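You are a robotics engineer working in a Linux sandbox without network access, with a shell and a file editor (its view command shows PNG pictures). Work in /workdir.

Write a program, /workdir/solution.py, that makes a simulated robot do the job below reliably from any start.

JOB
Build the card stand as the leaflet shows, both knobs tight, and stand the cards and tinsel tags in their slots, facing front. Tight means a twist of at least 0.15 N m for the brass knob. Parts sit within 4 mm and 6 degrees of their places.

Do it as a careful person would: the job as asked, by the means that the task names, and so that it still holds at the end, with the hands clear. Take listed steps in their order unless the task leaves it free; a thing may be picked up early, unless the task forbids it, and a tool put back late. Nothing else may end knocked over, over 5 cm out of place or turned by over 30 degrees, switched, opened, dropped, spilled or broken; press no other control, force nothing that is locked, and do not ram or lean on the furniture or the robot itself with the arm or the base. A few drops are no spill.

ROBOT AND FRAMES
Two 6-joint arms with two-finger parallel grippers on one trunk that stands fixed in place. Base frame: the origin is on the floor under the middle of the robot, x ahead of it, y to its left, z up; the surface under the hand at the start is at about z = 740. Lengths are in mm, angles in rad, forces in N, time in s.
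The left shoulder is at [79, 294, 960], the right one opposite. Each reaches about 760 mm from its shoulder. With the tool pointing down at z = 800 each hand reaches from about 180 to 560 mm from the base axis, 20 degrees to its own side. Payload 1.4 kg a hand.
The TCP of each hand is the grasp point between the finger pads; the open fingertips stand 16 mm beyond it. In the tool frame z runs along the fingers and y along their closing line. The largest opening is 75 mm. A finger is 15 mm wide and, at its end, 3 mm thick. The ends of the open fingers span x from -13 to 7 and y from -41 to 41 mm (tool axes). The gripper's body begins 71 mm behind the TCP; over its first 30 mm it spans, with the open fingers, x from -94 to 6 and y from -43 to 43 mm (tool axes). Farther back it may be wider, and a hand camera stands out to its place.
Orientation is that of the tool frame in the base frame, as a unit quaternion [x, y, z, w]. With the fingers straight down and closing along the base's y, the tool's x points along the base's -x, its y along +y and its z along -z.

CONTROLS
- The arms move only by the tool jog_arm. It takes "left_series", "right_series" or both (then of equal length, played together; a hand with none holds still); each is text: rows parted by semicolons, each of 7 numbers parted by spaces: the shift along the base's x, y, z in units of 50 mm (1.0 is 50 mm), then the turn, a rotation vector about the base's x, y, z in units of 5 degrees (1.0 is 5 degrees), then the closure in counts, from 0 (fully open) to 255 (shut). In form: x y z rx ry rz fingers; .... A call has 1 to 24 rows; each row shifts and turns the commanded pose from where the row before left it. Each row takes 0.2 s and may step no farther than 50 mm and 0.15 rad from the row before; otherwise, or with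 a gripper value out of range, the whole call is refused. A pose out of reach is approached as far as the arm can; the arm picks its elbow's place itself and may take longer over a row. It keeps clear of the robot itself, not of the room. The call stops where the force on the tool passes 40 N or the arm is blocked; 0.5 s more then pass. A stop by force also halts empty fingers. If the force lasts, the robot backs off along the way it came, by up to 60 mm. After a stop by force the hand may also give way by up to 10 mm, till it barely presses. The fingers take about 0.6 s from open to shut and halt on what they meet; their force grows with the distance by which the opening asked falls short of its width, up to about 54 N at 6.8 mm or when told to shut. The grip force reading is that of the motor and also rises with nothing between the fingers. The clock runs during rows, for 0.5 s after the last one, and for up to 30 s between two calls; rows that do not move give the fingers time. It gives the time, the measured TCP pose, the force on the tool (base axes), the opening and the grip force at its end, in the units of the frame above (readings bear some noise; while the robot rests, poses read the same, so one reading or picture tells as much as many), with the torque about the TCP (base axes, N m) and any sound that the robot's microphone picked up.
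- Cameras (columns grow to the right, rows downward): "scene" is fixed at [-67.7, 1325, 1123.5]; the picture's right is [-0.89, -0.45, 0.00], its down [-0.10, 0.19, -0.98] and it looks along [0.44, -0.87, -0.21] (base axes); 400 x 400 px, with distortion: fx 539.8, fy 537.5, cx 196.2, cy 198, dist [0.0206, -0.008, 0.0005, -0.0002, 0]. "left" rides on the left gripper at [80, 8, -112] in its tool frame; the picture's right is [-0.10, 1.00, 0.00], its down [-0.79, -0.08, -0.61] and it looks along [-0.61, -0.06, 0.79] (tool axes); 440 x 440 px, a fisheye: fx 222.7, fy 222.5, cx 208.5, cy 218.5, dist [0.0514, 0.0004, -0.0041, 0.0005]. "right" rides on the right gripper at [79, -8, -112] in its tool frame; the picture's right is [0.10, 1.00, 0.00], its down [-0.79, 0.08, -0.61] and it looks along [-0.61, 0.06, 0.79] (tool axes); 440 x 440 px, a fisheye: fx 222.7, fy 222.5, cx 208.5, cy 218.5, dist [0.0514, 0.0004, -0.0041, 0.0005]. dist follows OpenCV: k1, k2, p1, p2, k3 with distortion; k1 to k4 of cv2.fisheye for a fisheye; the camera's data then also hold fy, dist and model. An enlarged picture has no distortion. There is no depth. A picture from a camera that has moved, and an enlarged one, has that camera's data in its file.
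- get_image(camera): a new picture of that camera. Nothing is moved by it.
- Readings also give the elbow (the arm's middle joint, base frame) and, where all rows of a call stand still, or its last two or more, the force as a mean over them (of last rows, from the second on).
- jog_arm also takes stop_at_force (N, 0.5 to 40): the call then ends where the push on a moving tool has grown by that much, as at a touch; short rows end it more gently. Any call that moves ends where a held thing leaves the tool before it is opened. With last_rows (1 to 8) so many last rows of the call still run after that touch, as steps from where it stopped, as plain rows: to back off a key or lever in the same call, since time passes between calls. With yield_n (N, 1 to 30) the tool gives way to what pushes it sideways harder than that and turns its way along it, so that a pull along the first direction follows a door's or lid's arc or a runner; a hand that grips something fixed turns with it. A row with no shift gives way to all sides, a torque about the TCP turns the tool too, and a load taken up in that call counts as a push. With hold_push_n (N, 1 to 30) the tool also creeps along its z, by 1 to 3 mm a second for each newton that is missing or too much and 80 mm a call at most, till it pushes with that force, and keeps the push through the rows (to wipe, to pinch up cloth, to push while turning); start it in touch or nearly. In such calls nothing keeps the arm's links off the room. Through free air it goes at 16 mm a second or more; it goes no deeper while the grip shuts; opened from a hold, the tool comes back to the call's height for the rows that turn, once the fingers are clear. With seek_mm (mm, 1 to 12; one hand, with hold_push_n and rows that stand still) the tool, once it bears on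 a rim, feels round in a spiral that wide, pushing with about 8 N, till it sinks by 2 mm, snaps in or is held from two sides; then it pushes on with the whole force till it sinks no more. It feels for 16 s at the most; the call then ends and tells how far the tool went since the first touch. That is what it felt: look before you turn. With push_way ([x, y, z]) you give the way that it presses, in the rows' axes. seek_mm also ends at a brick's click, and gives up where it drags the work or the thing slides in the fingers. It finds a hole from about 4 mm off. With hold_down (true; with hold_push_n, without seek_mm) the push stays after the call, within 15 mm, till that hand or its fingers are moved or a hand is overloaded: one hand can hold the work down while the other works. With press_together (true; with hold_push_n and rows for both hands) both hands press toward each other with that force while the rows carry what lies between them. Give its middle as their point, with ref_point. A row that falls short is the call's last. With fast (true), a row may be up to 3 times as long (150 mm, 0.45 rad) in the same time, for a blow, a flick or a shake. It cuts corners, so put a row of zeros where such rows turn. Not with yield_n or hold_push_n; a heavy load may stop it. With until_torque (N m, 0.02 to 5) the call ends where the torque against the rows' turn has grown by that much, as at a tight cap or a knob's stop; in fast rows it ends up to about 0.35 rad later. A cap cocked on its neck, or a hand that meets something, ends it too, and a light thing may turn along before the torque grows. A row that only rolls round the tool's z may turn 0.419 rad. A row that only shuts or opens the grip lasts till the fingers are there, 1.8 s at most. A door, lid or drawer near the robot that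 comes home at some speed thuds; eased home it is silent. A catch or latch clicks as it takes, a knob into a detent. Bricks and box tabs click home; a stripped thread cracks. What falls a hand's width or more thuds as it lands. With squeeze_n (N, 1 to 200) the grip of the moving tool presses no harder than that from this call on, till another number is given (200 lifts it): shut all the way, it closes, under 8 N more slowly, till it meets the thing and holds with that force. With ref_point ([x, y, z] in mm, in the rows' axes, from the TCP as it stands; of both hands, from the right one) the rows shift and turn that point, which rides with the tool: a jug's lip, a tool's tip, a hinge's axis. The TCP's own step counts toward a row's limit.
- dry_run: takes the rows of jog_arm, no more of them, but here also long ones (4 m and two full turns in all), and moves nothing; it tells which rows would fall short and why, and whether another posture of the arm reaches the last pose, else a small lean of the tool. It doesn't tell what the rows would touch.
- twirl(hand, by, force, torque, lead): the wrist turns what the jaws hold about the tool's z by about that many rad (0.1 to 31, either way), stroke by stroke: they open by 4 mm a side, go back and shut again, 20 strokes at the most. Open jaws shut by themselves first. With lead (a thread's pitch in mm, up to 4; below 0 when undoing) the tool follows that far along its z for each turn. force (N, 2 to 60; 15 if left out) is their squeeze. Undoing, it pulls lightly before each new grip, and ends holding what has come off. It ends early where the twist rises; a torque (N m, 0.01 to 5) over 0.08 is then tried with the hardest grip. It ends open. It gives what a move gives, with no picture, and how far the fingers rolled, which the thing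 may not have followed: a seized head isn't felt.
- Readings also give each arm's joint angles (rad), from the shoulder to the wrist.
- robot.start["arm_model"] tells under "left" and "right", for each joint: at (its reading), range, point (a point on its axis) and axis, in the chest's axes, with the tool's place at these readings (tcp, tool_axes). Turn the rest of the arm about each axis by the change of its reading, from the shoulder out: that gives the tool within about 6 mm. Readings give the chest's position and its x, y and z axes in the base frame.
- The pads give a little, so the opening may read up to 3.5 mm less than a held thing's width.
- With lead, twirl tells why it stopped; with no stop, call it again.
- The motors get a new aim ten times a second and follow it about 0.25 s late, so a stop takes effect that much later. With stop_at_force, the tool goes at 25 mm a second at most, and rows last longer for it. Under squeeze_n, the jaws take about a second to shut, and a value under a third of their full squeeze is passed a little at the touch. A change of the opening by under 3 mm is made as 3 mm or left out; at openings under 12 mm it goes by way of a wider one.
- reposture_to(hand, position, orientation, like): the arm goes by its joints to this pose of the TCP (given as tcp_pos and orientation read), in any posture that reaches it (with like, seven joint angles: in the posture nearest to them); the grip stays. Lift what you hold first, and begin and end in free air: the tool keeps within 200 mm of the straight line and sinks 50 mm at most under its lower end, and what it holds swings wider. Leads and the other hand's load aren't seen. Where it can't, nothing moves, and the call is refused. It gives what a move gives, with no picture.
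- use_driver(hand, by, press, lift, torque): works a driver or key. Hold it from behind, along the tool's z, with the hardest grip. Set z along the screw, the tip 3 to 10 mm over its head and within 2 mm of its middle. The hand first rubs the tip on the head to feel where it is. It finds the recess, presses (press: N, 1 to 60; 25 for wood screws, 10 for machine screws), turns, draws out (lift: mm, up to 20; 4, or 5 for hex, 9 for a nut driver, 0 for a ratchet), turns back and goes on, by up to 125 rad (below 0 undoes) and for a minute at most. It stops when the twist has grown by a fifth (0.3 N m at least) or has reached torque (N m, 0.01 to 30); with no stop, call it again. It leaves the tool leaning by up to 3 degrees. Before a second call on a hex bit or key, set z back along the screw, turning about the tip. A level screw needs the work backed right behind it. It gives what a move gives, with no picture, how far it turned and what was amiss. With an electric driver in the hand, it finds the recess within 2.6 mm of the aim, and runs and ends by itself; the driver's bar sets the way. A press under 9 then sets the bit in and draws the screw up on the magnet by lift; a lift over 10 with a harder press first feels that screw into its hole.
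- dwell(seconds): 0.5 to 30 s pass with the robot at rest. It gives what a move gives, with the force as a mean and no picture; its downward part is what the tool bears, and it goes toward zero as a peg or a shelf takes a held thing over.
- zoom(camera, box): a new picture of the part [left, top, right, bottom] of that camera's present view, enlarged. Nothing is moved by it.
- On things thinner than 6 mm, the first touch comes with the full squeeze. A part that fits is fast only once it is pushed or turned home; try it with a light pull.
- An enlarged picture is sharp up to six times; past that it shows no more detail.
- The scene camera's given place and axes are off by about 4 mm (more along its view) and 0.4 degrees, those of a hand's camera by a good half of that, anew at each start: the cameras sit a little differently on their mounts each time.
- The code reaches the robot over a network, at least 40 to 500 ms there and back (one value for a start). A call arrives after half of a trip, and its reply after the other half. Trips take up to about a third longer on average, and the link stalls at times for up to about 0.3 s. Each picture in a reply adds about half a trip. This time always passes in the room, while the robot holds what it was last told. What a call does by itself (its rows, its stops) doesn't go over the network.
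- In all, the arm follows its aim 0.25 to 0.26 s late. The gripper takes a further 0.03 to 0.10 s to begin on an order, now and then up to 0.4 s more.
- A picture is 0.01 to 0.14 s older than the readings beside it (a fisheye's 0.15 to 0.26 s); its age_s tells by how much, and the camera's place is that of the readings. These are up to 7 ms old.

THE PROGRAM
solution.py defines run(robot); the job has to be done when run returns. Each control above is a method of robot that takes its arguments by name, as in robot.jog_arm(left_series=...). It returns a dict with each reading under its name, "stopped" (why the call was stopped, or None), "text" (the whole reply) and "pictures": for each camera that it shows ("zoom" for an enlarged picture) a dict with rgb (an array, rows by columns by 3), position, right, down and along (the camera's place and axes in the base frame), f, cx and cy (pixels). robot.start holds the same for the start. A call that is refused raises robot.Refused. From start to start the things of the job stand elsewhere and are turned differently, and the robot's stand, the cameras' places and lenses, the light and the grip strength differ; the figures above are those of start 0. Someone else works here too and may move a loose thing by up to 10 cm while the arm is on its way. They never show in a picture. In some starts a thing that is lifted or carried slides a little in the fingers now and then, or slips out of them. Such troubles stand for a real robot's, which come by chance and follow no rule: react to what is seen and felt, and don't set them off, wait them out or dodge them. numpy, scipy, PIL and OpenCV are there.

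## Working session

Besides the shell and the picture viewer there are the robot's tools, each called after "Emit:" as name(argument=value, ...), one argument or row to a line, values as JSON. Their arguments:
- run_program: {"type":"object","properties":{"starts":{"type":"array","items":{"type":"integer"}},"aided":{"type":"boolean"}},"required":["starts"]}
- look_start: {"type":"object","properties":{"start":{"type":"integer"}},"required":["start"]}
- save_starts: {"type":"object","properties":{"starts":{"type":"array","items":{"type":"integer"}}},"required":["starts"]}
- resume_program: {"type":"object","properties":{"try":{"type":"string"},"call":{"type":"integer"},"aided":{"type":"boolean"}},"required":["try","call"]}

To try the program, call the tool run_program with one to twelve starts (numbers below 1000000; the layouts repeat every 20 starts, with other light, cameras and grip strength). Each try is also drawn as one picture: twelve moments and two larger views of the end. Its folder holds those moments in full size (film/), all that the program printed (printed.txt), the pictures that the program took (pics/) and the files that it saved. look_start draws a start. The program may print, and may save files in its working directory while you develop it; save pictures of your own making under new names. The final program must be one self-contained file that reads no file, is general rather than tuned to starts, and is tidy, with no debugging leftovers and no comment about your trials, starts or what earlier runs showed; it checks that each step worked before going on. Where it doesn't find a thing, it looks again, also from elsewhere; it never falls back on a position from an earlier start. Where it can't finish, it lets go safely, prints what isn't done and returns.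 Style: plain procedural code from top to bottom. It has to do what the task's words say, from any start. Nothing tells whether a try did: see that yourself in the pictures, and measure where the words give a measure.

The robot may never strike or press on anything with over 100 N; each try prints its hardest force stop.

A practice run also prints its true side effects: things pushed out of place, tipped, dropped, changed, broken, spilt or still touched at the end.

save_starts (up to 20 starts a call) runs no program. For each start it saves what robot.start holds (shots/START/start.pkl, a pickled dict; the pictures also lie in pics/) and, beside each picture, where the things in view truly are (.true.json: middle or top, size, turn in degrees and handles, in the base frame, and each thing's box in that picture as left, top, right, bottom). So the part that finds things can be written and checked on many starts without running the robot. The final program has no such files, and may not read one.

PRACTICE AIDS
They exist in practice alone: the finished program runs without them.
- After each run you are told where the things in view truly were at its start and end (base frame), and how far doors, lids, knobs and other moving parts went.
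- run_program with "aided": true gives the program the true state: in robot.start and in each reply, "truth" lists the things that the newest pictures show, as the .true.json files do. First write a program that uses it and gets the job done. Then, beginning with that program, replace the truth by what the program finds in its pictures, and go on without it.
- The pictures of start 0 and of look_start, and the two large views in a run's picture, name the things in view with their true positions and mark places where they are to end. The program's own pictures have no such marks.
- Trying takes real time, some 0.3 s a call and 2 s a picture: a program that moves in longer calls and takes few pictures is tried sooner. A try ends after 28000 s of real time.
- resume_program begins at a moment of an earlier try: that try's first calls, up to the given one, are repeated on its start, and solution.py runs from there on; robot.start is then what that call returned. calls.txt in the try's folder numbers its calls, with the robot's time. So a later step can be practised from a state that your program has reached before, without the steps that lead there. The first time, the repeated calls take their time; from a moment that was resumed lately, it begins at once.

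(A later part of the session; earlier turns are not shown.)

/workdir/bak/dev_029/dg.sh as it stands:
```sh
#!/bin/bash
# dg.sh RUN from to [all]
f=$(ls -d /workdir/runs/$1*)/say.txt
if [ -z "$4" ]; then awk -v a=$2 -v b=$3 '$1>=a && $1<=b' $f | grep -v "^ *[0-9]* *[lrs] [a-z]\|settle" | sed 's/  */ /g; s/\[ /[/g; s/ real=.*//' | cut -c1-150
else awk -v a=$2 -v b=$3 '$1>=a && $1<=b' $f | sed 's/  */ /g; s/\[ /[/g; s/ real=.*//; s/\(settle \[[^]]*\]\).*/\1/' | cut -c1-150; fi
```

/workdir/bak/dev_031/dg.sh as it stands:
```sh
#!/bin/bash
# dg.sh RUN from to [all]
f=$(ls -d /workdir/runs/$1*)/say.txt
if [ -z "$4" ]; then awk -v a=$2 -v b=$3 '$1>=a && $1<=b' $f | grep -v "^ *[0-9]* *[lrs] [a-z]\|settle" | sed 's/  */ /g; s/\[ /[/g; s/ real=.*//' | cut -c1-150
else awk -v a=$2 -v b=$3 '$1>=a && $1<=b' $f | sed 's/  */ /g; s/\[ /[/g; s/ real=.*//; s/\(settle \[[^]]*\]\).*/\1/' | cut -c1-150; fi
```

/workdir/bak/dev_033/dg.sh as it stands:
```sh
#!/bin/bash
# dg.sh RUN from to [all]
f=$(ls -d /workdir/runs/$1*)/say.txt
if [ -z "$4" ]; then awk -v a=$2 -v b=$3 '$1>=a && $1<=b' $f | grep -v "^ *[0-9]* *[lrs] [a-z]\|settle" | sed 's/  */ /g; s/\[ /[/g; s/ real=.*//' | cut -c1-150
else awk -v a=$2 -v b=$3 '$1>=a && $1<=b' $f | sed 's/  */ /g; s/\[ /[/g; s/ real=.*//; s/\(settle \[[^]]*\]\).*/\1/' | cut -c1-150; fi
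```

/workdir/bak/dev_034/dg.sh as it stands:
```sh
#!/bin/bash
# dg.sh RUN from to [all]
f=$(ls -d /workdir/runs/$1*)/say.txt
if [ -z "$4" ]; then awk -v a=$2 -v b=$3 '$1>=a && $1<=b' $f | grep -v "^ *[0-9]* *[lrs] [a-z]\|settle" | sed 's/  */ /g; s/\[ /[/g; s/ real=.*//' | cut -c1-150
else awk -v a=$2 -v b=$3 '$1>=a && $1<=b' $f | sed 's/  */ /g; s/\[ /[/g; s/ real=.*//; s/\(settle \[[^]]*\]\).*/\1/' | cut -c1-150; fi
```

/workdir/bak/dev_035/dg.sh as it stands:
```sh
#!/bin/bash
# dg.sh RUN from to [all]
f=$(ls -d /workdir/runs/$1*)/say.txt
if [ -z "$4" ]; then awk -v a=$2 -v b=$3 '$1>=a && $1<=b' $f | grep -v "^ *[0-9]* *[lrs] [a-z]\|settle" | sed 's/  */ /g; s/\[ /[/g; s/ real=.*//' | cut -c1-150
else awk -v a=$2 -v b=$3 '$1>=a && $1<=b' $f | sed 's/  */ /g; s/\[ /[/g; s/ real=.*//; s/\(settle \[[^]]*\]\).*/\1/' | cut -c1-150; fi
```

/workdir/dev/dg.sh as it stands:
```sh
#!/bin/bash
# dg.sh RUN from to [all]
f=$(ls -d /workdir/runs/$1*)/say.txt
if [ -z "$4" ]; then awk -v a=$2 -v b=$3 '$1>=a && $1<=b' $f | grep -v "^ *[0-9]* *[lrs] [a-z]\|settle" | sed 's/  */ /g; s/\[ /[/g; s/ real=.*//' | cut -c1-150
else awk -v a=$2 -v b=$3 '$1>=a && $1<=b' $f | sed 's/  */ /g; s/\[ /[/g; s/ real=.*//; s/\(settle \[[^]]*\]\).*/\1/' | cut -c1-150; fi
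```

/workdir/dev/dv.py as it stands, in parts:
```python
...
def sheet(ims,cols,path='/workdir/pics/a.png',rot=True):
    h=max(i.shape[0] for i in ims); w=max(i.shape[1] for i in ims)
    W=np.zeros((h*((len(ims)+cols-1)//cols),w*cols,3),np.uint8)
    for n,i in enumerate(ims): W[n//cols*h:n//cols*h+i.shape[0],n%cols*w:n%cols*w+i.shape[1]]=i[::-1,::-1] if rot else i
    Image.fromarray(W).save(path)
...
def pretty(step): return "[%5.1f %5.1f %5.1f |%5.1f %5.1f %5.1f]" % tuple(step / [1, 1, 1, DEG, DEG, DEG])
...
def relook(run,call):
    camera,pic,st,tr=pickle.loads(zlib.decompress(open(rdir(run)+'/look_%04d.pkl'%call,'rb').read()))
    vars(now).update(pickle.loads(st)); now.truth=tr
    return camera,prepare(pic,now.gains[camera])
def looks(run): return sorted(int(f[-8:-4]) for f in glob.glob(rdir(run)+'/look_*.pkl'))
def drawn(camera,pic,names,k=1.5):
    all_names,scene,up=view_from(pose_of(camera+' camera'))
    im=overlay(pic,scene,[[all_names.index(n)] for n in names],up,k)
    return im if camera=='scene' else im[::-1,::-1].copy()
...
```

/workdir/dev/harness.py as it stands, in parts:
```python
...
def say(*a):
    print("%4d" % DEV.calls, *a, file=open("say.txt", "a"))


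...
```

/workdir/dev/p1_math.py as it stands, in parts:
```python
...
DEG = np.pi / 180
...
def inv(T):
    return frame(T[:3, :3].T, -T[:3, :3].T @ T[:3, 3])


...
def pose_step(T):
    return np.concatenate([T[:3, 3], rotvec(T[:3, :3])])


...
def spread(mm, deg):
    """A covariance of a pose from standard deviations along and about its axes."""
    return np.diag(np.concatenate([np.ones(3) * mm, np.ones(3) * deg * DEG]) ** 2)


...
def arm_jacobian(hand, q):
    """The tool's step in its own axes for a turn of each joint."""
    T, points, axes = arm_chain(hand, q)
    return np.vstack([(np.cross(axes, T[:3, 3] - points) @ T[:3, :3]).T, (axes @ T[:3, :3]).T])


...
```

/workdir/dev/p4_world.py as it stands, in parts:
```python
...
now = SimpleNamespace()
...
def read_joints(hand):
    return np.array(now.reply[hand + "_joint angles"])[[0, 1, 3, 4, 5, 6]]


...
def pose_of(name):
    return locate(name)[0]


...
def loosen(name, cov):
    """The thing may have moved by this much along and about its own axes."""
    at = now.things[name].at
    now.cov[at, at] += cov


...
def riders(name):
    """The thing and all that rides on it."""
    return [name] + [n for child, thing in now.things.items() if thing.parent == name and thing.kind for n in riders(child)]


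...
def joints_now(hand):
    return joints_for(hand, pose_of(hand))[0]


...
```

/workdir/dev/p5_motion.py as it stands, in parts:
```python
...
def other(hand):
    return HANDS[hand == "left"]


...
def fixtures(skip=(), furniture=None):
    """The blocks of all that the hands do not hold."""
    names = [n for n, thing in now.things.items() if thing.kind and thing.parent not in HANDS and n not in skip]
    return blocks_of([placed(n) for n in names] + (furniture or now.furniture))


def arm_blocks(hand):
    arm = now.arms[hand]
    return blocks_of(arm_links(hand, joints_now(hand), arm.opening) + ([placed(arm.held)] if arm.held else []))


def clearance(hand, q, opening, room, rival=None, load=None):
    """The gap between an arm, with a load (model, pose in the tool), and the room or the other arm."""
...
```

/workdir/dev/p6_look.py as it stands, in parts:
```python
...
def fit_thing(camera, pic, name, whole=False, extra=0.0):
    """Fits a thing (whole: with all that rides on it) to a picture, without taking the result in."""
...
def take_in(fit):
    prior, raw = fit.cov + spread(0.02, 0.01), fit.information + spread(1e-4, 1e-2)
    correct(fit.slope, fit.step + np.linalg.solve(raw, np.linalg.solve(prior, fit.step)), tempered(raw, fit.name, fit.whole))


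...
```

```bash
cd /workdir/dev; ./dg.sh 035_start92 140 412 | cut -c1-125
```

```text
 140 glide [0.3 -0.8 3.8 | -0.3 -0.1 0.1] [4.4 3.2] [-2.6, 2.1, -0.6]
 141 glide [0.8 -1.6 2.2 | -0.4 -0.2 -0.1] [3. 1.4] [0.3, 1.0, 1.2]
 142 glide [0.8 -1.0 -0.1 | -0.1 -0.3 0.1] [0.2 -0.4] [0.2, 0.8, 2.8]
 144 seated? green rail [0.5 -1.2 -0.7 | -0.2 -0.3 0.1] [-0.3 -1.1]
 148 seated? green rail [0.6 -0.4 -0.1 | 0.1 -0.6 0.3] [-0.2 0.1]
 148 == do_step blue rail t=300
 148 refind blue rail
 152 close_on left blue rail pad [0. 0. 14.1] z [0. -0.5 -0.9]
 157 == insert left blue rail t=321
 160 doubt 1.471962371615446
 162 doubt 1.1874416287097525
 170 glide [-0.2 0.4 5.8 | 0.1 0.1 0.3] [5.6 6. ] [-2.0, 1.8, 0.2]
 171 glide [0.3 0.6 4.7 | 0.5 -0.2 0.4] [3.6 5.8] [2.9, -1.2, 2.6]
 172 glide [0.5 0.1 3.7 | 0.5 -0.4 0.3] [2.6 4.8] [3.0, -0.3, 5.2]
 174 seated? blue rail [0.1 0.6 3.5 | 1.6 -0.4 0.3] [0.3 6.8]
 175 glide [1.8 -2.8 26.0 | 0.1 -0.6 -0.1] [25.9 26.1] [-3.6, 2.0, -2.8]
 179 glide [-0.2 -0.3 6.2 | 0.0 -0.1 0.1] [6.1 6.3] [-0.1, -0.3, 1.2]
 180 glide [-0.2 0.4 4.0 | 0.3 -0.1 0.5] [3.3 4.7] [1.6, 0.2, 2.2]
 181 glide [-0.0 0.5 3.6 | 0.3 -0.3 0.5] [2.9 4.2] [2.7, -0.5, 2.8]
 183 seated? blue rail [-0.2 0.7 3.2 | 1.5 -0.3 0.5] [0.1 6.4]
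 184 glide [1.9 -1.9 25.1 | 0.1 -0.7 -0.1] [24.9 25.3] [-1.1, -0.6, -2.3]
 188 glide [0.5 -1.1 3.2 | 0.1 -0.1 -0.1] [3. 3.3] [0.0, 0.6, -0.9]
 189 glide [1.4 -2.6 -0.2 | -0.4 -0.3 -0.1] [0.6 -1. ] [3.2, -0.4, 4.6]
 191 seated? blue rail [0.8 -2.2 -0.6 | -0.4 -0.4 -0.1] [0.2 -1.4]
 195 seated? blue rail [-0.3 0.4 -0.0 | -0.2 -0.6 0.2] [0.4 -0.5]
 195 == do_step post 0 t=400
 198 close_on right post 0 pad [0. 7. 80.] z [0. -1. -0.]
 202 hand_over right
 206 close_on left post 0 pad [0. 0. 110.] z [0.7 -0. -0.7]
 212 == insert left post 0 t=440
 217 doubt 2.087312430507067
 218 doubt 1.5853317203738355
 226 glide [3.7 1.2 31.3 | -8.2 7.6 -0.6] [34.2 32.2] [-0.7, 0.9, 3.9]
 227 glide [14.1 22.0 24.1 | -6.3 7.3 0.7] [26.5 25. ] [-2.7, -0.1, -0.1]
 228 glide [5.2 4.6 42.7 | -0.2 -0.5 0.6] [42.8 42.7] [0.5, 0.4, -1.5]
 235 glide [3.6 2.9 34.9 | -7.8 7.4 -0.5] [37.7 35.8] [1.2, 0.6, 6.3]
 236 glide [11.5 20.2 20.2 | -6.3 7.6 0.7] [22.7 21.2] [-0.8, -0.3, -0.1]
 237 glide [4.2 6.7 35.9 | 0.3 -0.3 1.1] [35.9 35.9] [1.4, 0.4, -3.2]
 245 glide [4.8 3.0 30.4 | -8.0 7.3 -0.3] [33.2 31.3] [0.2, 0.8, 1.0]
 246 glide [6.3 18.6 22.4 | -6.4 8.3 0.6] [25. 23.4] [-1.4, 0.4, 0.3]
 247 glide [-1.3 5.1 40.8 | 0.1 0.4 0.6] [40.7 40.8] [1.8, 0.1, -2.9]
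 252 doubt 2.0736382688510004
 253 doubt 1.503976688870571
 259 TROUBLE post 0 the place for the post 0 is not seen
 260 refind base
 262 == do_step post 0 t=545
 262 == insert left post 0 t=545
 266 doubt 1.2074106892984198
 267 doubt 0.8672243255578519
 273 glide [-1.0 -1.1 25.9 | 8.2 8.6 0.5] [27. 29.] [2.5, -1.6, 3.9]
 274 glide [19.2 -22.8 26.4 | 5.4 6.2 0.2] [27.2 28.5] [-2.9, 2.7, 0.2]
 275 glide [2.5 -5.3 44.0 | -0.4 -0.4 -0.6] [44.1 44. ] [-0.3, 0.7, -2.5]
 280 glide [2.5 -1.8 33.7 | 8.0 7.7 0.4] [34.6 36.6] [2.2, -0.5, 5.8]
 281 glide [7.8 -7.4 32.8 | 7.9 7.7 0.3] [33.7 35.6] [-6.4, 3.1, 3.3]
 282 glide [16.4 -8.8 34.4 | -1.1 -2.8 -0.2] [34.1 33.8] [-0.6, -0.7, 7.0]
 283 glide [4.2 1.5 45.5 | -0.3 -0.9 0.2] [45.6 45.5] [0.0, 0.1, -1.9]
 288 glide [4.2 2.0 32.3 | -8.1 7.6 -0.5] [35.1 33.2] [2.3, -0.2, 6.0]
 289 glide [9.4 8.9 31.8 | -7.6 7.3 -0.4] [34.6 32.7] [-5.5, 0.6, 3.0]
 290 glide [12.2 5.5 33.6 | 0.4 -1.9 0.0] [33.3 33.3] [0.8, -0.4, 5.0]
 291 glide [2.6 -4.0 42.3 | -0.2 -0.5 -0.3] [42.3 42.3] [-0.6, -0.5, -1.5]
 296 doubt 1.1860349159925494
 297 doubt 0.7859173808336699
 302 glide [4.3 2.9 29.3 | -8.0 7.7 -0.5] [32.2 30.2] [0.7, 0.2, 3.0]
 303 glide [9.3 10.9 25.4 | -7.2 7.7 -0.2] [28.1 26.3] [-4.3, -0.7, 1.5]
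 304 glide [8.4 7.6 14.0 | 0.5 -0.4 0.1] [13.8 13.9] [3.6, -0.7, -0.5]
 305 glide [1.4 -0.3 1.5 | 0.3 -0.4 -0.2] [1.5 1.5] [0.8, -0.3, 0.9]
 307 seated? post 0 [1.2 0.0 1.3 | 0.2 -0.3 -0.2] [1.2 1.3]
 311 seated? post 0 [0.6 0.2 -0.2 | 0.2 0.0 -0.2] [-0.2 -0.2]
 311 == do_step post 1 t=642
 313 close_on left post 1 pad [0. 7. 80.] z [0. -1. 0.]
 317 hand_over left
 322 close_on right post 1 pad [0. 0. 150.] z [0. -0.5 -0.9]
 327 == insert right post 1 t=679
 332 slid post 1
 332 doubt 2.6557512885865
 334 doubt 3.007152937478397
 343 glide [7.6 -0.9 44.2 | 8.4 6.2 0.7] [45. 47.] [3.0, 0.0, 6.0]
 344 glide [15.4 -11.1 42.8 | 7.5 5.7 0.1] [43.5 45.3] [-3.2, -0.9, 5.4]
 345 glide [2.9 2.6 49.2 | 0.8 -0.7 -0.2] [49.1 49.3] [-2.9, -1.6, 3.3]
 352 glide [9.5 1.1 48.5 | 8.6 5.7 0.7] [49.2 51.3] [3.3, -0.2, 7.3]
 353 glide [14.0 -6.5 46.7 | 8.3 5.6 0.5] [47.4 49.4] [-9.4, -1.4, 4.2]
 354 glide [4.4 6.4 53.0 | 1.4 -1.0 0.1] [52.8 53.1] [-0.2, -1.2, 4.3]
 361 glide [13.3 0.3 52.4 | 8.7 4.9 0.9] [53. 55.1] [1.9, 0.3, 11.2]
 362 glide [21.5 -7.6 51.7 | 8.4 4.6 0.4] [52.3 54.4] [-3.4, 1.0, 6.3]
 363 glide [11.7 6.0 59.0 | 1.7 -2.2 -0.2] [58.8 59.2] [1.1, 0.7, 8.5]
 367 doubt 1.3767994766073788
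 368 slid post 1
 368 doubt 2.4575816100973364
 377 glide [35.5 -1.5 61.9 | 8.7 1.4 0.1] [62.1 64.2] [2.5, -1.9, 10.5]
 378 glide [40.3 -7.8 60.7 | 8.3 1.3 -0.1] [60.9 62.9] [-4.1, -0.5, 7.7]
 379 glide [28.4 6.6 70.2 | 1.9 -5.2 -0.9] [70. 70.5] [1.7, 1.4, 7.9]
 386 glide [34.6 14.4 65.5 | -5.8 0.6 -1.0] [67. 65.6] [2.5, 1.5, 11.4]
 387 glide [39.8 17.3 63.9 | -6.0 0.9 -0.8] [65.5 64. ] [-4.3, -2.7, 7.2]
 388 glide [24.4 6.7 72.7 | 0.8 -5.6 -0.2] [72.6 72.8] [0.7, 1.2, 9.7]
 395 glide [35.9 12.7 64.5 | -5.6 1.1 -1.5] [66. 64.6] [0.7, 0.6, 8.6]
 396 glide [42.2 15.2 62.3 | -6.1 1.1 -1.4] [63.9 62.4] [-1.0, -2.7, 7.1]
 397 glide [2.7 4.8 44.8 | 0.4 -0.8 0.1] [44.7 44.8] [1.2, 0.1, 1.2]
 397 TROUBLE post 1 the post 1 does not go in
 398 refind base
 400 == do_step post 1 t=844
 400 == insert right post 1 t=844
 405 doubt 4.449643420230895
 406 doubt 4.560153340616738
 412 TROUBLE post 1 the post 1 is not seen
```

View /workdir/runs/035_start92/film.png

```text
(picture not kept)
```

```bash
cd /workdir/dev; ./dg.sh 035_start92 195 226 all | cut -c1-140; echo ...; ./dg.sh 035_start92 317 343 all | cut -c1-140; cat lk.py
```

```text
 195 r side 0 m0.91 w16.7 c0.32 [0.0 0.4 0.4 | 0.0 0.5 0.0] 
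 195 r side 1 m0.72 w25.1 c0.32 [0.4 -0.0 0.1 | 0.0 0.1 0.0] 
 195 r blue rail m0.96 w49.8 c0.64 [-1.3 3.4 0.6 | 0.3 -0.1 0.4] 
 195 seated? blue rail [-0.3 0.4 -0.0 | -0.2 -0.6 0.2] [0.4 -0.5]
 195 == do_step post 0 t=400
 198 r post tray m0.86 w27.7 c0.71 [-4.6 1.8 0.2 | 0.1 0.1 -0.2] 
 198 r post 0 m0.71 w10.8 c0.70 [-1.0 -0.0 -0.8 | 0.0 -0.2 0.0] 
 198 close_on right post 0 pad [0. 7. 80.] z [0. -1. -0.]
 199 settle [-1.8 0.6 -1.5 | -0.1 -0.2 -0.1]
 200 settle [1.1 -0.3 1.7 | -0.1 0.4 -0.1]
 202 hand_over right
 205 r post 0 m0.94 w12.3 c0.75 [0.3 2.1 0.3 | 1.2 -0.5 -0.2] 
 206 l post 0 m0.99 w13.8 c0.87 [-1.9 -0.5 -0.6 | -0.7 0.2 -0.1] 
 206 close_on left post 0 pad [0. 0. 110.] z [0.7 -0. -0.7]
 207 settle [-2.2 -8.7 -1.7 | 1.4 -0.1 0.2]
 208 settle [-0.3 -0.1 0.4 | -0.1 -0.1 0.0]
 209 settle [0.5 -1.1 -0.4 | 0.1 0.2 -0.1]
 212 == insert left post 0 t=440
 216 l base m0.46 w 3.7 c0.56 [-0.7 1.1 -0.4 | 0.1 0.1 0.0] 
 216 l post 0 m1.00 w 6.7 c0.49 [-1.4 -0.1 0.1 | 0.0 0.3 0.0] 
 217 r base m0.74 w30.3 c0.32 [19.5 -6.5 0.7 | 0.1 -0.2 -1.2] 
 217 r post 0 m0.55 w 7.9 c0.71 [3.5 -0.2 0.1 | -0.0 -0.1 -0.0] 
 217 doubt 2.087312430507067
 218 r base m0.69 w35.5 c0.43 [1.2 -1.3 0.4 | -0.0 -0.0 0.4] 
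 218 r post 0 m0.52 w 8.7 c0.72 [0.1 -0.1 -0.2 | -0.0 0.1 0.0] 
 218 doubt 1.5853317203738355
 219 r base m0.69 w35.5 c0.42 [0.3 -0.3 0.2 | -0.1 0.0 0.1] 
 219 r post 0 m0.52 w 8.7 c0.72 [-0.0 -0.1 -0.5 | -0.0 0.1 0.1] 
 220 settle [3.5 1.0 2.7 | -0.1 -0.4 0.1]
 221 l base m0.20 w18.6 c0.03 [0.6 1.1 -0.0 | 0.0 -0.0 0.0] BAD
 221 l post 0 m0.84 w 4.8 c0.79 [-0.7 0.4 -0.1 | 0.1 0.0 -0.0] 
 222 r base m0.45 w32.2 c0.37 [0.2 -0.5 0.2 | 0.0 0.0 0.1] 
 222 r post 0 m0.49 w 7.5 c0.74 [-0.9 -0.1 -0.2 | -0.0 1.2 0.1] 
 223 settle [-1.9 -0.0 2.1 | -0.2 0.1 -0.0]
 224 settle [1.8 -0.4 1.0 | -0.1 -0.4 0.0]
 225 settle [1.9 -0.2 1.1 | 0.1 -0.4 0.1]
 226 glide [3.7 1.2 31.3 | -8.2 7.6 -0.6] [34.2 32.2] [-0.7, 0.9, 3.9]
...
 317 hand_over left
 321 l post 1 m0.91 w11.1 c0.72 [-0.0 0.6 0.2 | -0.6 -0.0 -0.1] 
 322 r post 1 m0.96 w16.5 c0.71 [-0.1 2.3 -1.0 | 0.5 -0.1 -0.1] 
 322 close_on right post 1 pad [0. 0. 150.] z [0. -0.5 -0.9]
 323 settle [1.3 -0.9 -0.9 | -0.1 0.0 0.2]
 324 settle [-0.0 -1.3 0.2 | 0.2 0.0 -0.1]
 327 == insert right post 1 t=679
 331 r base m0.41 w 3.0 c0.62 [0.0 0.1 0.0 | 0.0 -0.0 -0.0] BAD
 331 r post 1 m0.93 w13.2 c0.74 [-6.0 -0.1 0.3 | -0.0 1.8 -0.1] 
 332 l base m0.82 w23.8 c0.44 [-0.1 0.9 -0.6 | 0.1 0.1 0.1] 
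 332 slid post 1
 332 l post 1 m0.93 w 6.4 c0.96 [-2.7 -0.6 -0.7 | 0.1 -0.5 0.6] 
 332 doubt 2.6557512885865
 334 l base m0.78 w 8.9 c0.67 [5.3 1.0 1.3 | -0.1 -0.2 -0.8] 
 334 l post 1 m1.00 w 4.0 c0.94 [-0.0 0.1 -1.5 | -0.2 0.0 -1.1] 
 334 doubt 3.007152937478397
 336 l base m0.89 w15.9 c0.50 [-1.8 0.9 -0.0 | 0.0 0.0 0.3] 
 336 l post 1 m0.88 w 6.1 c0.97 [2.5 -0.3 -0.5 | -0.2 0.2 1.2] 
 337 settle [-4.9 -2.5 -12.3 | -0.0 1.6 -0.2]
 338 settle [-4.6 -2.7 -11.3 | -0.2 1.5 -0.4]
 339 r base m0.35 w21.1 c0.50 [0.5 -1.4 -0.2 | -0.0 -0.0 -0.0] BAD
 339 r post 1 m0.82 w11.9 c0.80 [0.8 1.5 0.1 | 0.6 0.1 -2.0] 
 340 l base m0.63 w19.4 c0.50 [-1.4 -0.1 0.3 | -0.0 0.0 0.4] 
 340 l post 1 m0.79 w 7.0 c0.95 [-2.1 -0.7 0.0 | -0.0 0.1 2.2] 
 341 settle [-3.9 -2.3 -12.4 | -0.4 1.3 0.0]
 342 settle [-4.5 -2.9 -11.4 | -0.4 1.5 -0.3]
 343 glide [7.6 -0.9 44.2 | 8.4 6.2 0.7] [45. 47.] [3.0, 0.0, 6.0]
"""lk.py RUN COLS call:name,name ... ; refits and draws"""
exec(open('/workdir/dev/dv.py').read())
ims=[]
for a in sys.argv[3:]:
    c,_,names=a.partition(':'); names=[n.replace('_',' ') for n in names.split(',') if n]
    c=str(min(looks(sys.argv[1]),key=lambda k:abs(k-int(c)+.1))); camera,pic=relook(sys.argv[1],int(c))
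    for n in names:
        f=measure(camera,pic,n); print(c,camera,n,'m%.2f w%.1f c%.2f'%(f.matched,f.weight,f.colour),pretty(f.step),'sd',pretty(np.sqrt(np.diag(relation(n,camera+' camera')[2]))))
    im=drawn(camera,pic,names,float(__import__("os").environ.get("K",1.25))); cv2.putText(im,c+camera[0],(4,16),0,.55,(255,255,0),1); ims.append(im)
sheet(ims,int(sys.argv[2]),rot=False)
```

```bash
cd /workdir/dev; K=0.75 python3 lk.py 035_start92 4 216:base,post_0 217:base,post_0 221:base,post_0 222:base,post_0 331:base,post_1 332:base,post_1 339:base,post_1 340:base,post_1
```

```text
216 left base m0.46 w3.7 c0.56 [ -0.7   1.1  -0.4 |  0.1   0.1   0.0] sd [  1.1   0.8   0.9 |  0.2   0.2   0.2]
216 left post 0 m1.00 w6.7 c0.49 [ -1.4  -0.1   0.1 |  0.0   0.3   0.0] sd [  3.5   0.7   2.2 |  0.4   1.6   0.7]
217 right base m0.74 w30.3 c0.32 [ 19.5  -6.5   0.7 |  0.1  -0.2  -1.2] sd [  1.4   1.3   0.9 |  0.2   0.2   0.6]
217 right post 0 m0.55 w7.9 c0.71 [  3.5  -0.2   0.1 | -0.0  -0.1  -0.0] sd [  0.8   1.3   1.6 |  0.5   0.7   0.8]
221 left base m0.20 w18.6 c0.03 [  0.6   1.1  -0.0 |  0.0  -0.0   0.0] sd [  1.8   1.5   1.0 |  0.2   0.2   0.4]
221 left post 0 m0.84 w4.8 c0.79 [ -0.7   0.4  -0.1 |  0.1   0.0  -0.0] sd [  1.3   0.5   1.2 |  0.4   0.4   0.7]
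222 right base m0.45 w32.2 c0.37 [  0.2  -0.5   0.2 |  0.0   0.0   0.1] sd [  0.6   0.6   0.6 |  0.2   0.2   0.3]
222 right post 0 m0.49 w7.5 c0.74 [ -0.9  -0.1  -0.2 | -0.0   1.2   0.1] sd [  0.4   1.4   1.0 |  0.5   0.5   0.8]
331 right base m0.41 w3.0 c0.62 [  0.0   0.1   0.0 |  0.0  -0.0  -0.0] sd [  1.3   1.2   0.9 |  0.2   0.2   0.2]
331 right post 1 m0.93 w13.2 c0.74 [ -6.0  -0.1   0.3 | -0.0   1.8  -0.1] sd [  5.3   0.7   0.7 |  0.3   1.9   0.7]
332 left base m0.82 w23.8 c0.44 [ -0.1   0.9  -0.6 |  0.1   0.1   0.1] sd [  0.6   0.8   0.7 |  0.2   0.2   0.2]
   slid post 1
332 left post 1 m0.93 w6.4 c0.96 [ -2.7  -0.6  -0.7 |  0.1  -0.5   0.6] sd [  0.7   2.7   2.2 |  2.6   0.7   2.6]
339 right base m0.35 w21.1 c0.50 [  0.5  -1.4  -0.2 | -0.0  -0.0  -0.0] sd [  1.9   1.4   1.0 |  0.2   0.2   0.5]
339 right post 1 m0.82 w11.9 c0.80 [  0.8   1.5   0.1 |  0.6   0.1  -2.0] sd [  1.0   0.3   1.0 |  0.3   0.5   2.6]
340 left base m0.63 w19.4 c0.50 [ -1.4  -0.1   0.3 | -0.0   0.0   0.4] sd [  0.8   0.7   0.7 |  0.1   0.2   0.3]
340 left post 1 m0.79 w7.0 c0.95 [ -2.1  -0.7   0.0 | -0.0   0.1   2.2] sd [  0.5   1.1   1.1 |  0.4   0.3   2.6]
```

View /workdir/pics/a.png

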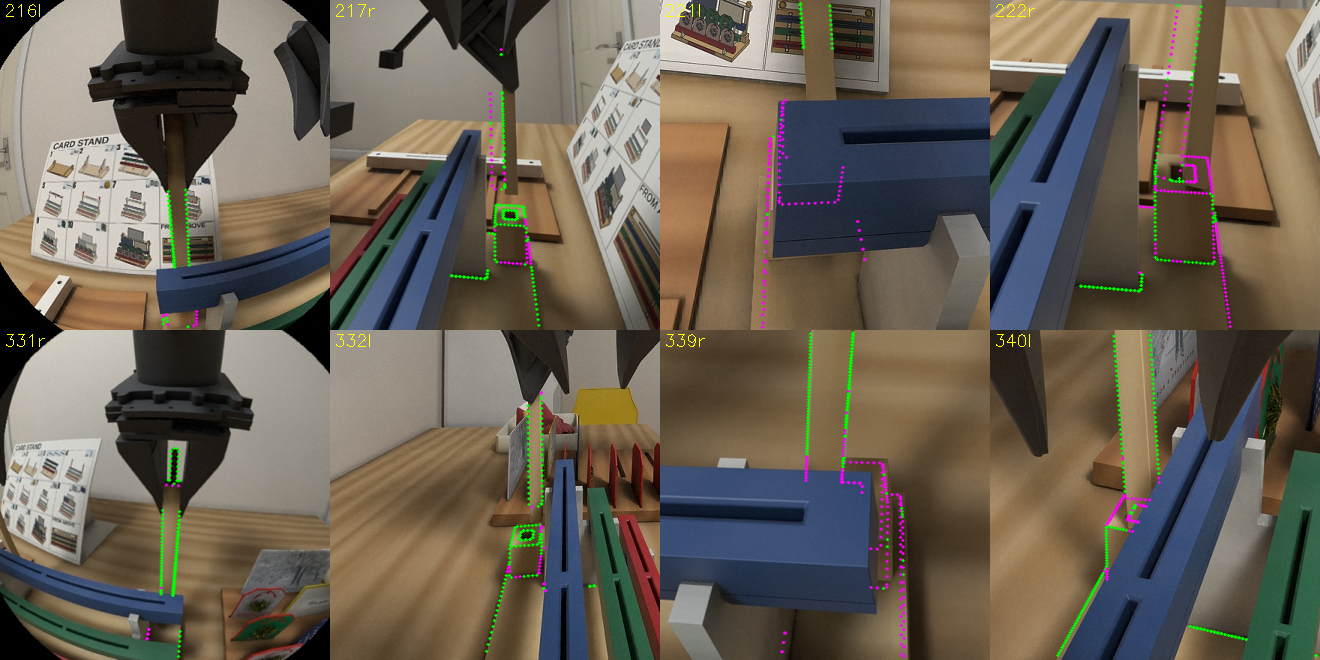

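```bash
cd /workdir/dev; cat p4_world.py; python3 - <<'E'
import re,glob
for f in sorted(glob.glob('/workdir/runs/03[45]_start*/say.txt')):
    out=[]
    for l in open(f):
        m=re.match(r'\s*(\d+)\s+([lr]) (base|side \d|bar) m([\d.]+) w\s*([\d.]+) c([\d.]+) \[([^|]*)\|([^\]]*)\]\s*(BAD)?',l)
        if m and int(m[1])>60 and not m[9]:
            t=[float(x) for x in m[7].split()]
            if sum(x*x for x in t)**.5>7: out.append('%s%s:%s:%.0f'%(m[1],m[2],m[3][:2],sum(x*x for x in t)**.5))
    print(f.split('/')[3],' '.join(out))
E
```

```text
# ---------------------------------------------------------------- what is known of the world
# One Kalman filter holds the errors of both arms and the pose of each thing and camera on its parent.

now = SimpleNamespace()
PAD = shift(0, 0, 8)        # the middle of the pads, in the tool
ARM_SPREAD = np.concatenate([DEG * np.array([0.8, 0.6, 0.6, 2, 2, 2]),               # joint offsets
                             DEG * np.array([0.01, 0.06, 0.06, 0.3, 0.3, 0.3]),      # give for each N m
                             [5, 5, 5], [0.3 * DEG] * 3, [2, 2, 2],                  # shoulder, forearm
                             [0.6] * 3, [0.15 * DEG] * 3])                           # the rest; changes with posture


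def add_state(cov):
    n = len(now.cov)
    now.cov = block_diag(now.cov, cov)
    return slice(n, len(now.cov))


def add_thing(name, kind, parent, pose, cov):
    now.things[name] = SimpleNamespace(kind=kind, parent=parent, pose=pose, at=add_state(cov), done=False)


def read_pose(hand):
    return frame(Rotation.from_quat(now.reply[hand + "_orientation"]).as_matrix(), now.reply[hand + "_tcp_pos"])


def read_joints(hand):
    return np.array(now.reply[hand + "_joint angles"])[[0, 1, 3, 4, 5, 6]]


def begin(robot):
    now.robot, now.reply, now.cov, now.things, now.arms = robot, robot.start, np.zeros((0, 0)), {}, {}
    now.rng, now.furniture = np.random.default_rng(0), [(TABLE, np.eye(4)), (TRUNK, np.eye(4))]
    now.meetings, now.whim, now.steps = {hand: [] for hand in HANDS}, 0.0, {}
    now.lenses = {camera: prepare(picture) for camera, picture in robot.start["pictures"].items()}
    now.gains = {camera: np.ones(3) for camera in now.lenses}
    for hand in HANDS:
        now.arms[hand] = SimpleNamespace(error=np.zeros(len(ARM_SPREAD)), at=add_state(np.diag(ARM_SPREAD ** 2)),
                                         aim=read_pose(hand), sag=np.zeros(6), going=np.zeros(6), opening=75.0, held=None)
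        mount = inv(read_pose(hand)) @ now.lenses[hand]["pose"]
        add_thing(hand + " camera", None, hand, mount, spread(1.5, 0.25))
    add_thing("scene camera", None, None, now.lenses["scene"]["pose"], spread(5, 0.5))


def arm_truth(hand, q):
    """Where the tool truly is at these readings, and its step for each of the arm's errors."""
    error = now.arms[hand].error
    T, points, axes = arm_chain(hand, q)
    middles = [points[0], (points[1] + points[2]) / 2, (points[2] + points[3]) / 2, (points[3] + points[4]) / 2,
               points[4], apply(T, (-44, 0, -115))]
    mass = np.array([0, 1.4, 1.0, 0.45, 0.4, 0.7])
    torque = np.array([np.cross(mass[j:] @ (middles[j:] - points[j]), (0, 0, -0.00981)) @ axes[j] for j in range(6)])
    q = q + error[:6] + error[6:12] * torque
    T, J = arm_pose(hand, q), arm_jacobian(hand, q)
    forearm = turn_z(-SIDE[hand] * q[0] / DEG) @ turn_y((q[1] + q[2]) / DEG)
    slope = np.hstack([J, J * torque, adjoint(inv(T) @ shift(*points[0])), adjoint(inv(T) @ forearm)[:, :3], np.eye(6)])
    return T @ step_pose(slope[:, 12:] @ error[12:]), slope


def locate(name):
    """The pose of a thing or hand, and its step for each entry of the filter's state."""
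    slope = np.zeros((6, len(now.cov)))
    if name is None:
        return np.eye(4), slope
    if name in HANDS:
        q = read_joints(name)
        T, slope[:, now.arms[name].at] = arm_truth(name, q)
        return T @ inv(arm_pose(name, q)) @ read_pose(name), slope
    thing = now.things[name]
    T, slope = locate(thing.parent)
    slope = adjoint(inv(thing.pose)) @ slope
    slope[:, thing.at] = np.eye(6)
    return T @ thing.pose, slope


def pose_of(name):
    return locate(name)[0]


def relation(name, other):
    """The pose of a thing as seen from another, with its slope and covariance."""
    (T, slope), (origin, origin_slope) = locate(name), locate(other)
    T = inv(origin) @ T
    slope = slope - adjoint(inv(T)) @ origin_slope
    return T, slope, slope @ now.cov @ slope.T


def correct(slope, step, information):
    """Takes in a measured step; information is the inverse of its covariance and may be singular."""
    gain = now.cov @ slope.T @ np.linalg.solve(np.eye(6) + information @ slope @ now.cov @ slope.T, information)
    change = gain @ step
    now.cov -= gain @ slope @ now.cov
    now.cov = (now.cov + now.cov.T) / 2
    for arm in now.arms.values():
        arm.error += change[arm.at]
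    for thing in now.things.values():
        thing.pose = thing.pose @ step_pose(change[thing.at])


def loosen(name, cov):
    """The thing may have moved by this much along and about its own axes."""
    at = now.things[name].at
    now.cov[at, at] += cov


def play_of(name):
    """How a thing may move unnoticed: in the fingers, on the table, or in its slot."""
    thing = now.things[name]
    if thing.parent in HANDS:
        turn = adjoint(inv(thing.pose) @ PAD)
        return turn @ spread((2, 0.05, 2), (0.05, 4, 0.05)) @ turn.T
    if thing.parent is None:
        turn = adjoint(inv(frame(thing.pose[:3, :3])))
        return turn @ spread((4, 4, 0.1 if thing.kind == "base" else 4), (0.02, 0.02, 1.2) if thing.kind == "base" else 1.5) @ turn.T
    return spread((1, 2, 3), (2, 2.5, 1))


def attach(name, parent):
    """The thing rides on another parent from now on."""
    thing = now.things[name]
    thing.pose, slope, _ = relation(name, parent)
    thing.parent = parent
    now.cov[thing.at] = slope @ now.cov
    now.cov[:, thing.at] = now.cov @ slope.T


def put(name, parent, pose, cov):
    """Forgets where the thing was."""
    thing = now.things[name]
    thing.parent, thing.pose = parent, pose
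    now.cov[thing.at] = now.cov[:, thing.at] = 0
    now.cov[thing.at, thing.at] = cov


def arm_moved(hand, turned):
    """The part of the arm's error that no model explains drifts as the joints turn."""
    arm = now.arms[hand]
    keep, rest = np.exp(-turned / 0.5), slice(arm.at.stop - 6, arm.at.stop)
    arm.error[-6:] *= keep
    now.cov[rest] *= keep
    now.cov[:, rest] *= keep
    now.cov[rest, rest] += np.diag(ARM_SPREAD[-6:] ** 2) * (1 - keep ** 2) + spread(0.25, 0.05) * (turned > 0)


def doubt_arms(part):
    """Gives back this part of the first doubt about the arms, in case that a wrong fit has misled the filter."""
    for arm in now.arms.values():
        now.cov[arm.at, arm.at] += part * np.diag(ARM_SPREAD ** 2)


def riders(name):
    """The thing and all that rides on it."""
    return [name] + [n for child, thing in now.things.items() if thing.parent == name and thing.kind for n in riders(child)]


def arm_links(hand, q, opening):
    """The arm's models and their poses at true joint angles."""
    T, points, _ = arm_chain(hand, q)
    mount, plane = shift(*now.arms[hand].error[12:15]), turn_z(-SIDE[hand] * q[0] / DEG)
    links = [(hand_model(round(opening)), mount @ T)]
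    for model, j in ((WRIST, 3), (FOREARM_LINK, 2), (UPPER_LINK, 1)):
        links.append((model, mount @ shift(*points[j]) @ plane @ turn_y(q[1:j + 1].sum() / DEG)))
    return links


def joints_for(hand, T):
    """True joint angles for a true pose of the tool, and the room that their readings leave to the limits."""
    error = now.arms[hand].error
    q, room = arm_joints(hand, shift(*-error[12:15]) @ T)
    return q, min(room + 0.02, np.min(q - error[:6] - JOINT_LOW), np.min(JOINT_HIGH - q + error[:6]))


def joints_now(hand):
    return joints_for(hand, pose_of(hand))[0]


def world_scene():
    """The names of all things, and the models and poses of these, the table, the trunk and the arms."""
    names = [name for name, thing in now.things.items() if thing.kind]
    scene = [(MODELS[now.things[name].kind], pose_of(name)) for name in names] + now.furniture[:2]
    for hand in HANDS:
        scene += arm_links(hand, joints_now(hand), now.reply[hand + "_width"])
    return names, scene
034_start80 
034_start81 
034_start82 
034_start83 
034_start84 
034_start85 
034_start86 
034_start87 
035_start101 
035_start102 
035_start107 
035_start88 
035_start89 
035_start90 
035_start91 
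035_start92 
035_start93 
035_start94 
```

```bash
cd /workdir/dev; grep -m2 " r base" ../runs/035_start92/say.txt; cat > jumps.py <<'E'
import re,glob,sys
for f in sorted(glob.glob('/workdir/runs/%s*/say.txt'%sys.argv[1])):
    out=[]
    for l in open(f):
        l=re.sub(r'\s+',' ',l)
        m=re.match(r' ?(\d+) ([lr]) (base|side \d|bar) m([\d.]+) w ?([\d.]+) c([\d.]+) \[([^|]*)\|([^\]]*)\] ?(BAD)?',l)
        if m and int(m[1])>60 and not m[9]:
            t=[float(x) for x in m[7].split()]
            if sum(x*x for x in t)**.5>7: out.append('%s%s:%s:%.0f'%(m[1],m[2],m[3][:2],sum(x*x for x in t)**.5))
    print(f.split('/')[3],' '.join(out))
E
python3 jumps.py '03[45]'; cat > /tmp/j.py <<'E'
exec(open('/workdir/dev/dv.py').read())
import pickle
for c in (195,198,205,217,218,222,253,266,267):
    c=min(looks('035_start92'),key=lambda k:abs(k-c+.1)); camera,pic=relook('035_start92',c)
    print(c,camera,np.round(read_joints(camera)/DEG),'err',np.round(now.arms[camera].error[:12]/DEG,1),np.round(now.arms[camera].error[12:15]), 'base',pose_of('base')[:3,3].round(), now.reply[camera+'_contact_force'],now.reply[camera+'_wrist_torque'])
E
python3 /tmp/j.py
```

```text
   6    r base        m0.92 w56.4 c0.92 [ 15.6   2.9  14.5 | -1.2  -4.5   3.1] 
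   8    r base        m0.89 w58.3 c0.93 [  0.4   4.9   0.1 |  0.3  -0.2  -0.1] 
034_start80 350l:ba:7
034_start81 
034_start82 285l:ba:12 346l:ba:8
034_start83 647l:ba:14 652r:ba:10
034_start84 
034_start85 261l:ba:8 347r:ba:11
034_start86 
034_start87 
035_start101 
035_start102 453r:ba:7 465l:ba:7
035_start107 
035_start88 341l:ba:12
035_start89 
035_start90 
035_start91 
035_start92 217r:ba:21 252r:ba:16 478r:ba:9 489r:ba:10 495r:ba:8
035_start93 
035_start94 
195 right [ 14.  19.  84.  55.  48. -61.] err [-0.2  0.   0.2  4.8  0.5  2.6  0.   0.   0.   0.3 -0.   0. ] [ 6. -3.  2.] base [465.  22. 741.] [-0.7, 0.6, -0.2] [-0.08, -0.01, -0.04]
198 right [ 61.  52.  70.  54.  89. -19.] err [-0.2  0.   0.2  4.8  0.5  2.7  0.   0.   0.   0.3 -0.   0. ] [ 6. -3.  2.] base [465.  22. 741.] [0.0, 0.6, 0.6] [0.02, 0.07, 0.07]
205 right [19. 21. 86. 60. 76. 27.] err [-0.2  0.   0.2  4.8  0.5  2.6  0.   0.   0.   0.3 -0.   0. ] [ 6. -3.  1.] base [465.  22. 740.] [2.7, 1.3, -0.2] [-0.02, 0.02, 0.01]
217 right [ 22.  55.  36.  55.  33. -54.] err [-0.2 -0.   0.2  4.8  0.5  2.7  0.   0.   0.   0.4 -0.   0. ] [ 6. -3.  1.] base [465.  22. 740.] [-3.8, -1.2, -1.9] [-0.06, 0.01, 0.01]
218 right [ 22.  55.  36.  55.  33. -54.] err [-0.1 -0.   0.2  4.8  0.5  2.7  0.   0.   0.   0.4 -0.   0. ] [ 6. -3.  1.] base [482.  16. 740.] [-3.8, -1.2, -1.9] [-0.06, 0.01, 0.01]
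222 right [ 22.  55.  36.  55.  32. -54.] err [-0.  -0.   0.1  4.8  0.5  2.7  0.   0.   0.   0.4 -0.   0. ] [ 7. -3.  1.] base [483.  15. 740.] [-3.2, -0.8, -1.4] [-0.02, 0.01, -0.06]
253 right [ 22.  45.  54.  43.  31. -53.] err [ 0.1 -0.   0.1  4.9  0.5  2.8  0.   0.   0.   0.4 -0.1  0. ] [ 7. -3.  0.] base [469.  22. 740.] [-4.2, -1.2, 0.7] [-0.08, 0.08, -0.06]
266 right [ 21.  37.  77.  13.  44. -29.] err [ 0.1 -0.   0.   4.9  0.5  2.8  0.   0.   0.   0.5 -0.1  0. ] [ 7. -3.  0.] base [465.  23. 740.] [-6.1, -2.8, -1.0] [-0.02, -0.05, -0.02]
267 right [ 21.  37.  77.  13.  44. -29.] err [-0.  -0.   0.   4.9  0.5  2.7  0.   0.   0.   0.4 -0.1  0. ] [ 7. -2.  0.] base [463.  23. 741.] [-6.1, -2.8, -1.0] [-0.02, -0.05, -0.02]
```

```bash
cd /workdir/dev; cat > /tmp/j.py <<'E'
exec(open('/workdir/dev/dv.py').read())
ims=[]
for run,c in (('035_start92',217),('035_start92',252),('035_start88',341),('034_start85',347),('034_start82',285),('034_start83',647),('035_start102',453),('034_start85',261)):
    camera,pic=relook(run,c)
    P=pose_of(camera+' camera')
    before=pose_of(camera)
    loosen(camera+' camera',spread(10,3))
    for k in range(2):
        f=fit_thing(camera,pic,'base',whole=True); take_in(f)
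    Q=pose_of(camera+' camera')
    d=pose_step(inv(before)@Q@inv(P)@before)
    print(run,c,camera,np.round(read_joints(camera)/DEG),'m%.2f w%.0f'%(f.matched,f.weight),'tool step',pretty(d),'tcp',before[:3,3].round(),'z',before[:3,2].round(2),now.reply[camera+'_contact_force'])
    J=arm_jacobian(camera,read_joints(camera))
    W=np.diag([1,1,1,200,200,200])
    for j in range(6):
        a=(W@J[:,j])@(W@d)/((W@J[:,j])@(W@J[:,j])); print('     j%d %.1f res %.1f'%(j+1,a/DEG,np.linalg.norm(W@(d-a*J[:,j]))),end='')
    print('  clearance %.0f'%clearance(camera,joints_now(camera),now.reply[camera+'_width'],fixtures(),arm_blocks(other(camera))))
    im=drawn(camera,pic,riders('base'),.75); ims.append(im)
sheet(ims,4,rot=False)
E
python3 /tmp/j.py
```

```text
035_start92 217 right [ 22.  55.  36.  55.  33. -54.] m0.86 w140 tool step [ -1.2  19.8  12.9 | -0.7   0.1  -0.6] tcp [532.  16. 984.] z [-0.07  0.87 -0.48] [-3.8, -1.2, -1.9]
     j1 1.9 res 12.7     j2 0.4 res 23.5     j3 1.2 res 22.3     j4 2.1 res 21.5     j5 -2.3 res 21.4     j6 0.6 res 23.8  clearance 39
035_start92 252 right [ 22.  45.  54.  43.  31. -53.] m0.84 w125 tool step [  3.3 -10.2  -4.2 |  0.9   0.0  -0.1] tcp [514.  15. 987.] z [-0.07  0.89 -0.44] [-4.2, -1.2, 0.7]
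     j1 -1.0 res 6.4     j2 0.1 res 12.0     j3 -0.4 res 11.6     j4 -1.2 res 10.5     j5 1.7 res 9.1     j6 -0.7 res 11.7  clearance 47
035_start88 341 left [ 14.  14.  62.  70.  64. -30.] m0.88 w99 tool step [  0.4  -1.4  -0.8 | -0.4  -0.1   0.2] tcp [ 435.  149. 1125.] z [ 0.38 -0.54 -0.75] [-2.6, 0.2, -2.2]
     j1 0.1 res 2.3     j2 -0.2 res 1.9     j3 -0.1 res 2.3     j4 0.0 res 2.3     j5 0.0 res 2.3     j6 -0.2 res 2.3  clearance 44
034_start85 347 right [ 24.  10.  97.  28.  45. -28.] m0.60 w76 tool step [ -1.4  11.1  -3.1 |  2.2   0.7  -0.6] tcp [ 417.  -26. 1028.] z [ 0.17  0.84 -0.52] [2.9, 0.4, 2.2]
     j1 0.5 res 13.6     j2 -0.8 res 12.9     j3 -0.1 res 14.3     j4 0.5 res 14.1     j5 -0.1 res 14.3     j6 0.1 res 14.3  clearance 58
034_start82 285 left [37. 27. 39. 76. 80. -1.] m0.68 w67 tool step [ -2.9  -0.7   0.0 | -0.2   0.5  -0.5] tcp [ 404.   17. 1135.] z [ 0.38 -0.46 -0.8 ] [-2.0, 1.8, -2.2]
     j1 -0.0 res 4.0     j2 -0.0 res 4.0     j3 -0.1 res 3.9     j4 -0.2 res 3.9     j5 0.0 res 4.0     j6 0.5 res 3.5  clearance 36
034_start83 647 left [ 18.  43.  28.  69.  62. -29.] m0.85 w136 tool step [  5.3  -2.0  -6.0 | -0.3   0.8  -0.9] tcp [ 544.   91. 1072.] z [ 0.35 -0.59 -0.73] [-3.8, 1.4, -3.1]
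     j1 -0.4 res 8.6     j2 -0.1 res 9.3     j3 0.4 res 8.9     j4 1.3 res 6.3     j5 0.6 res 8.9     j6 1.0 res 8.6  clearance 97
035_start102 453 right [ 48. -17. 112.  31. 103.  12.] m0.60 w36 tool step [  4.7  -0.7  -9.4 |  0.0  -0.5   0.0] tcp [ 310.  -41. 1082.] z [ 0.68  0.48 -0.55] [0.2, 1.7, 0.9]
     j1 0.2 res 10.6     j2 -0.7 res 9.5     j3 0.1 res 10.6     j4 0.7 res 9.9     j5 -0.0 res 10.6     j6 -0.0 res 10.6  clearance 52
034_start85 261 left [-41.  -6. 132.  34.  80. -31.] m0.87 w75 tool step [  1.8   1.9   0.7 |  0.3  -0.1  -0.3] tcp [270. 467. 884.] z [ 0.37  0.08 -0.93] [0.5, -1.8, 0.2]
     j1 -0.4 res 2.1     j2 0.2 res 2.9     j3 0.1 res 3.0     j4 0.1 res 3.1     j5 0.2 res 3.1     j6 0.2 res 3.1  clearance 74
```

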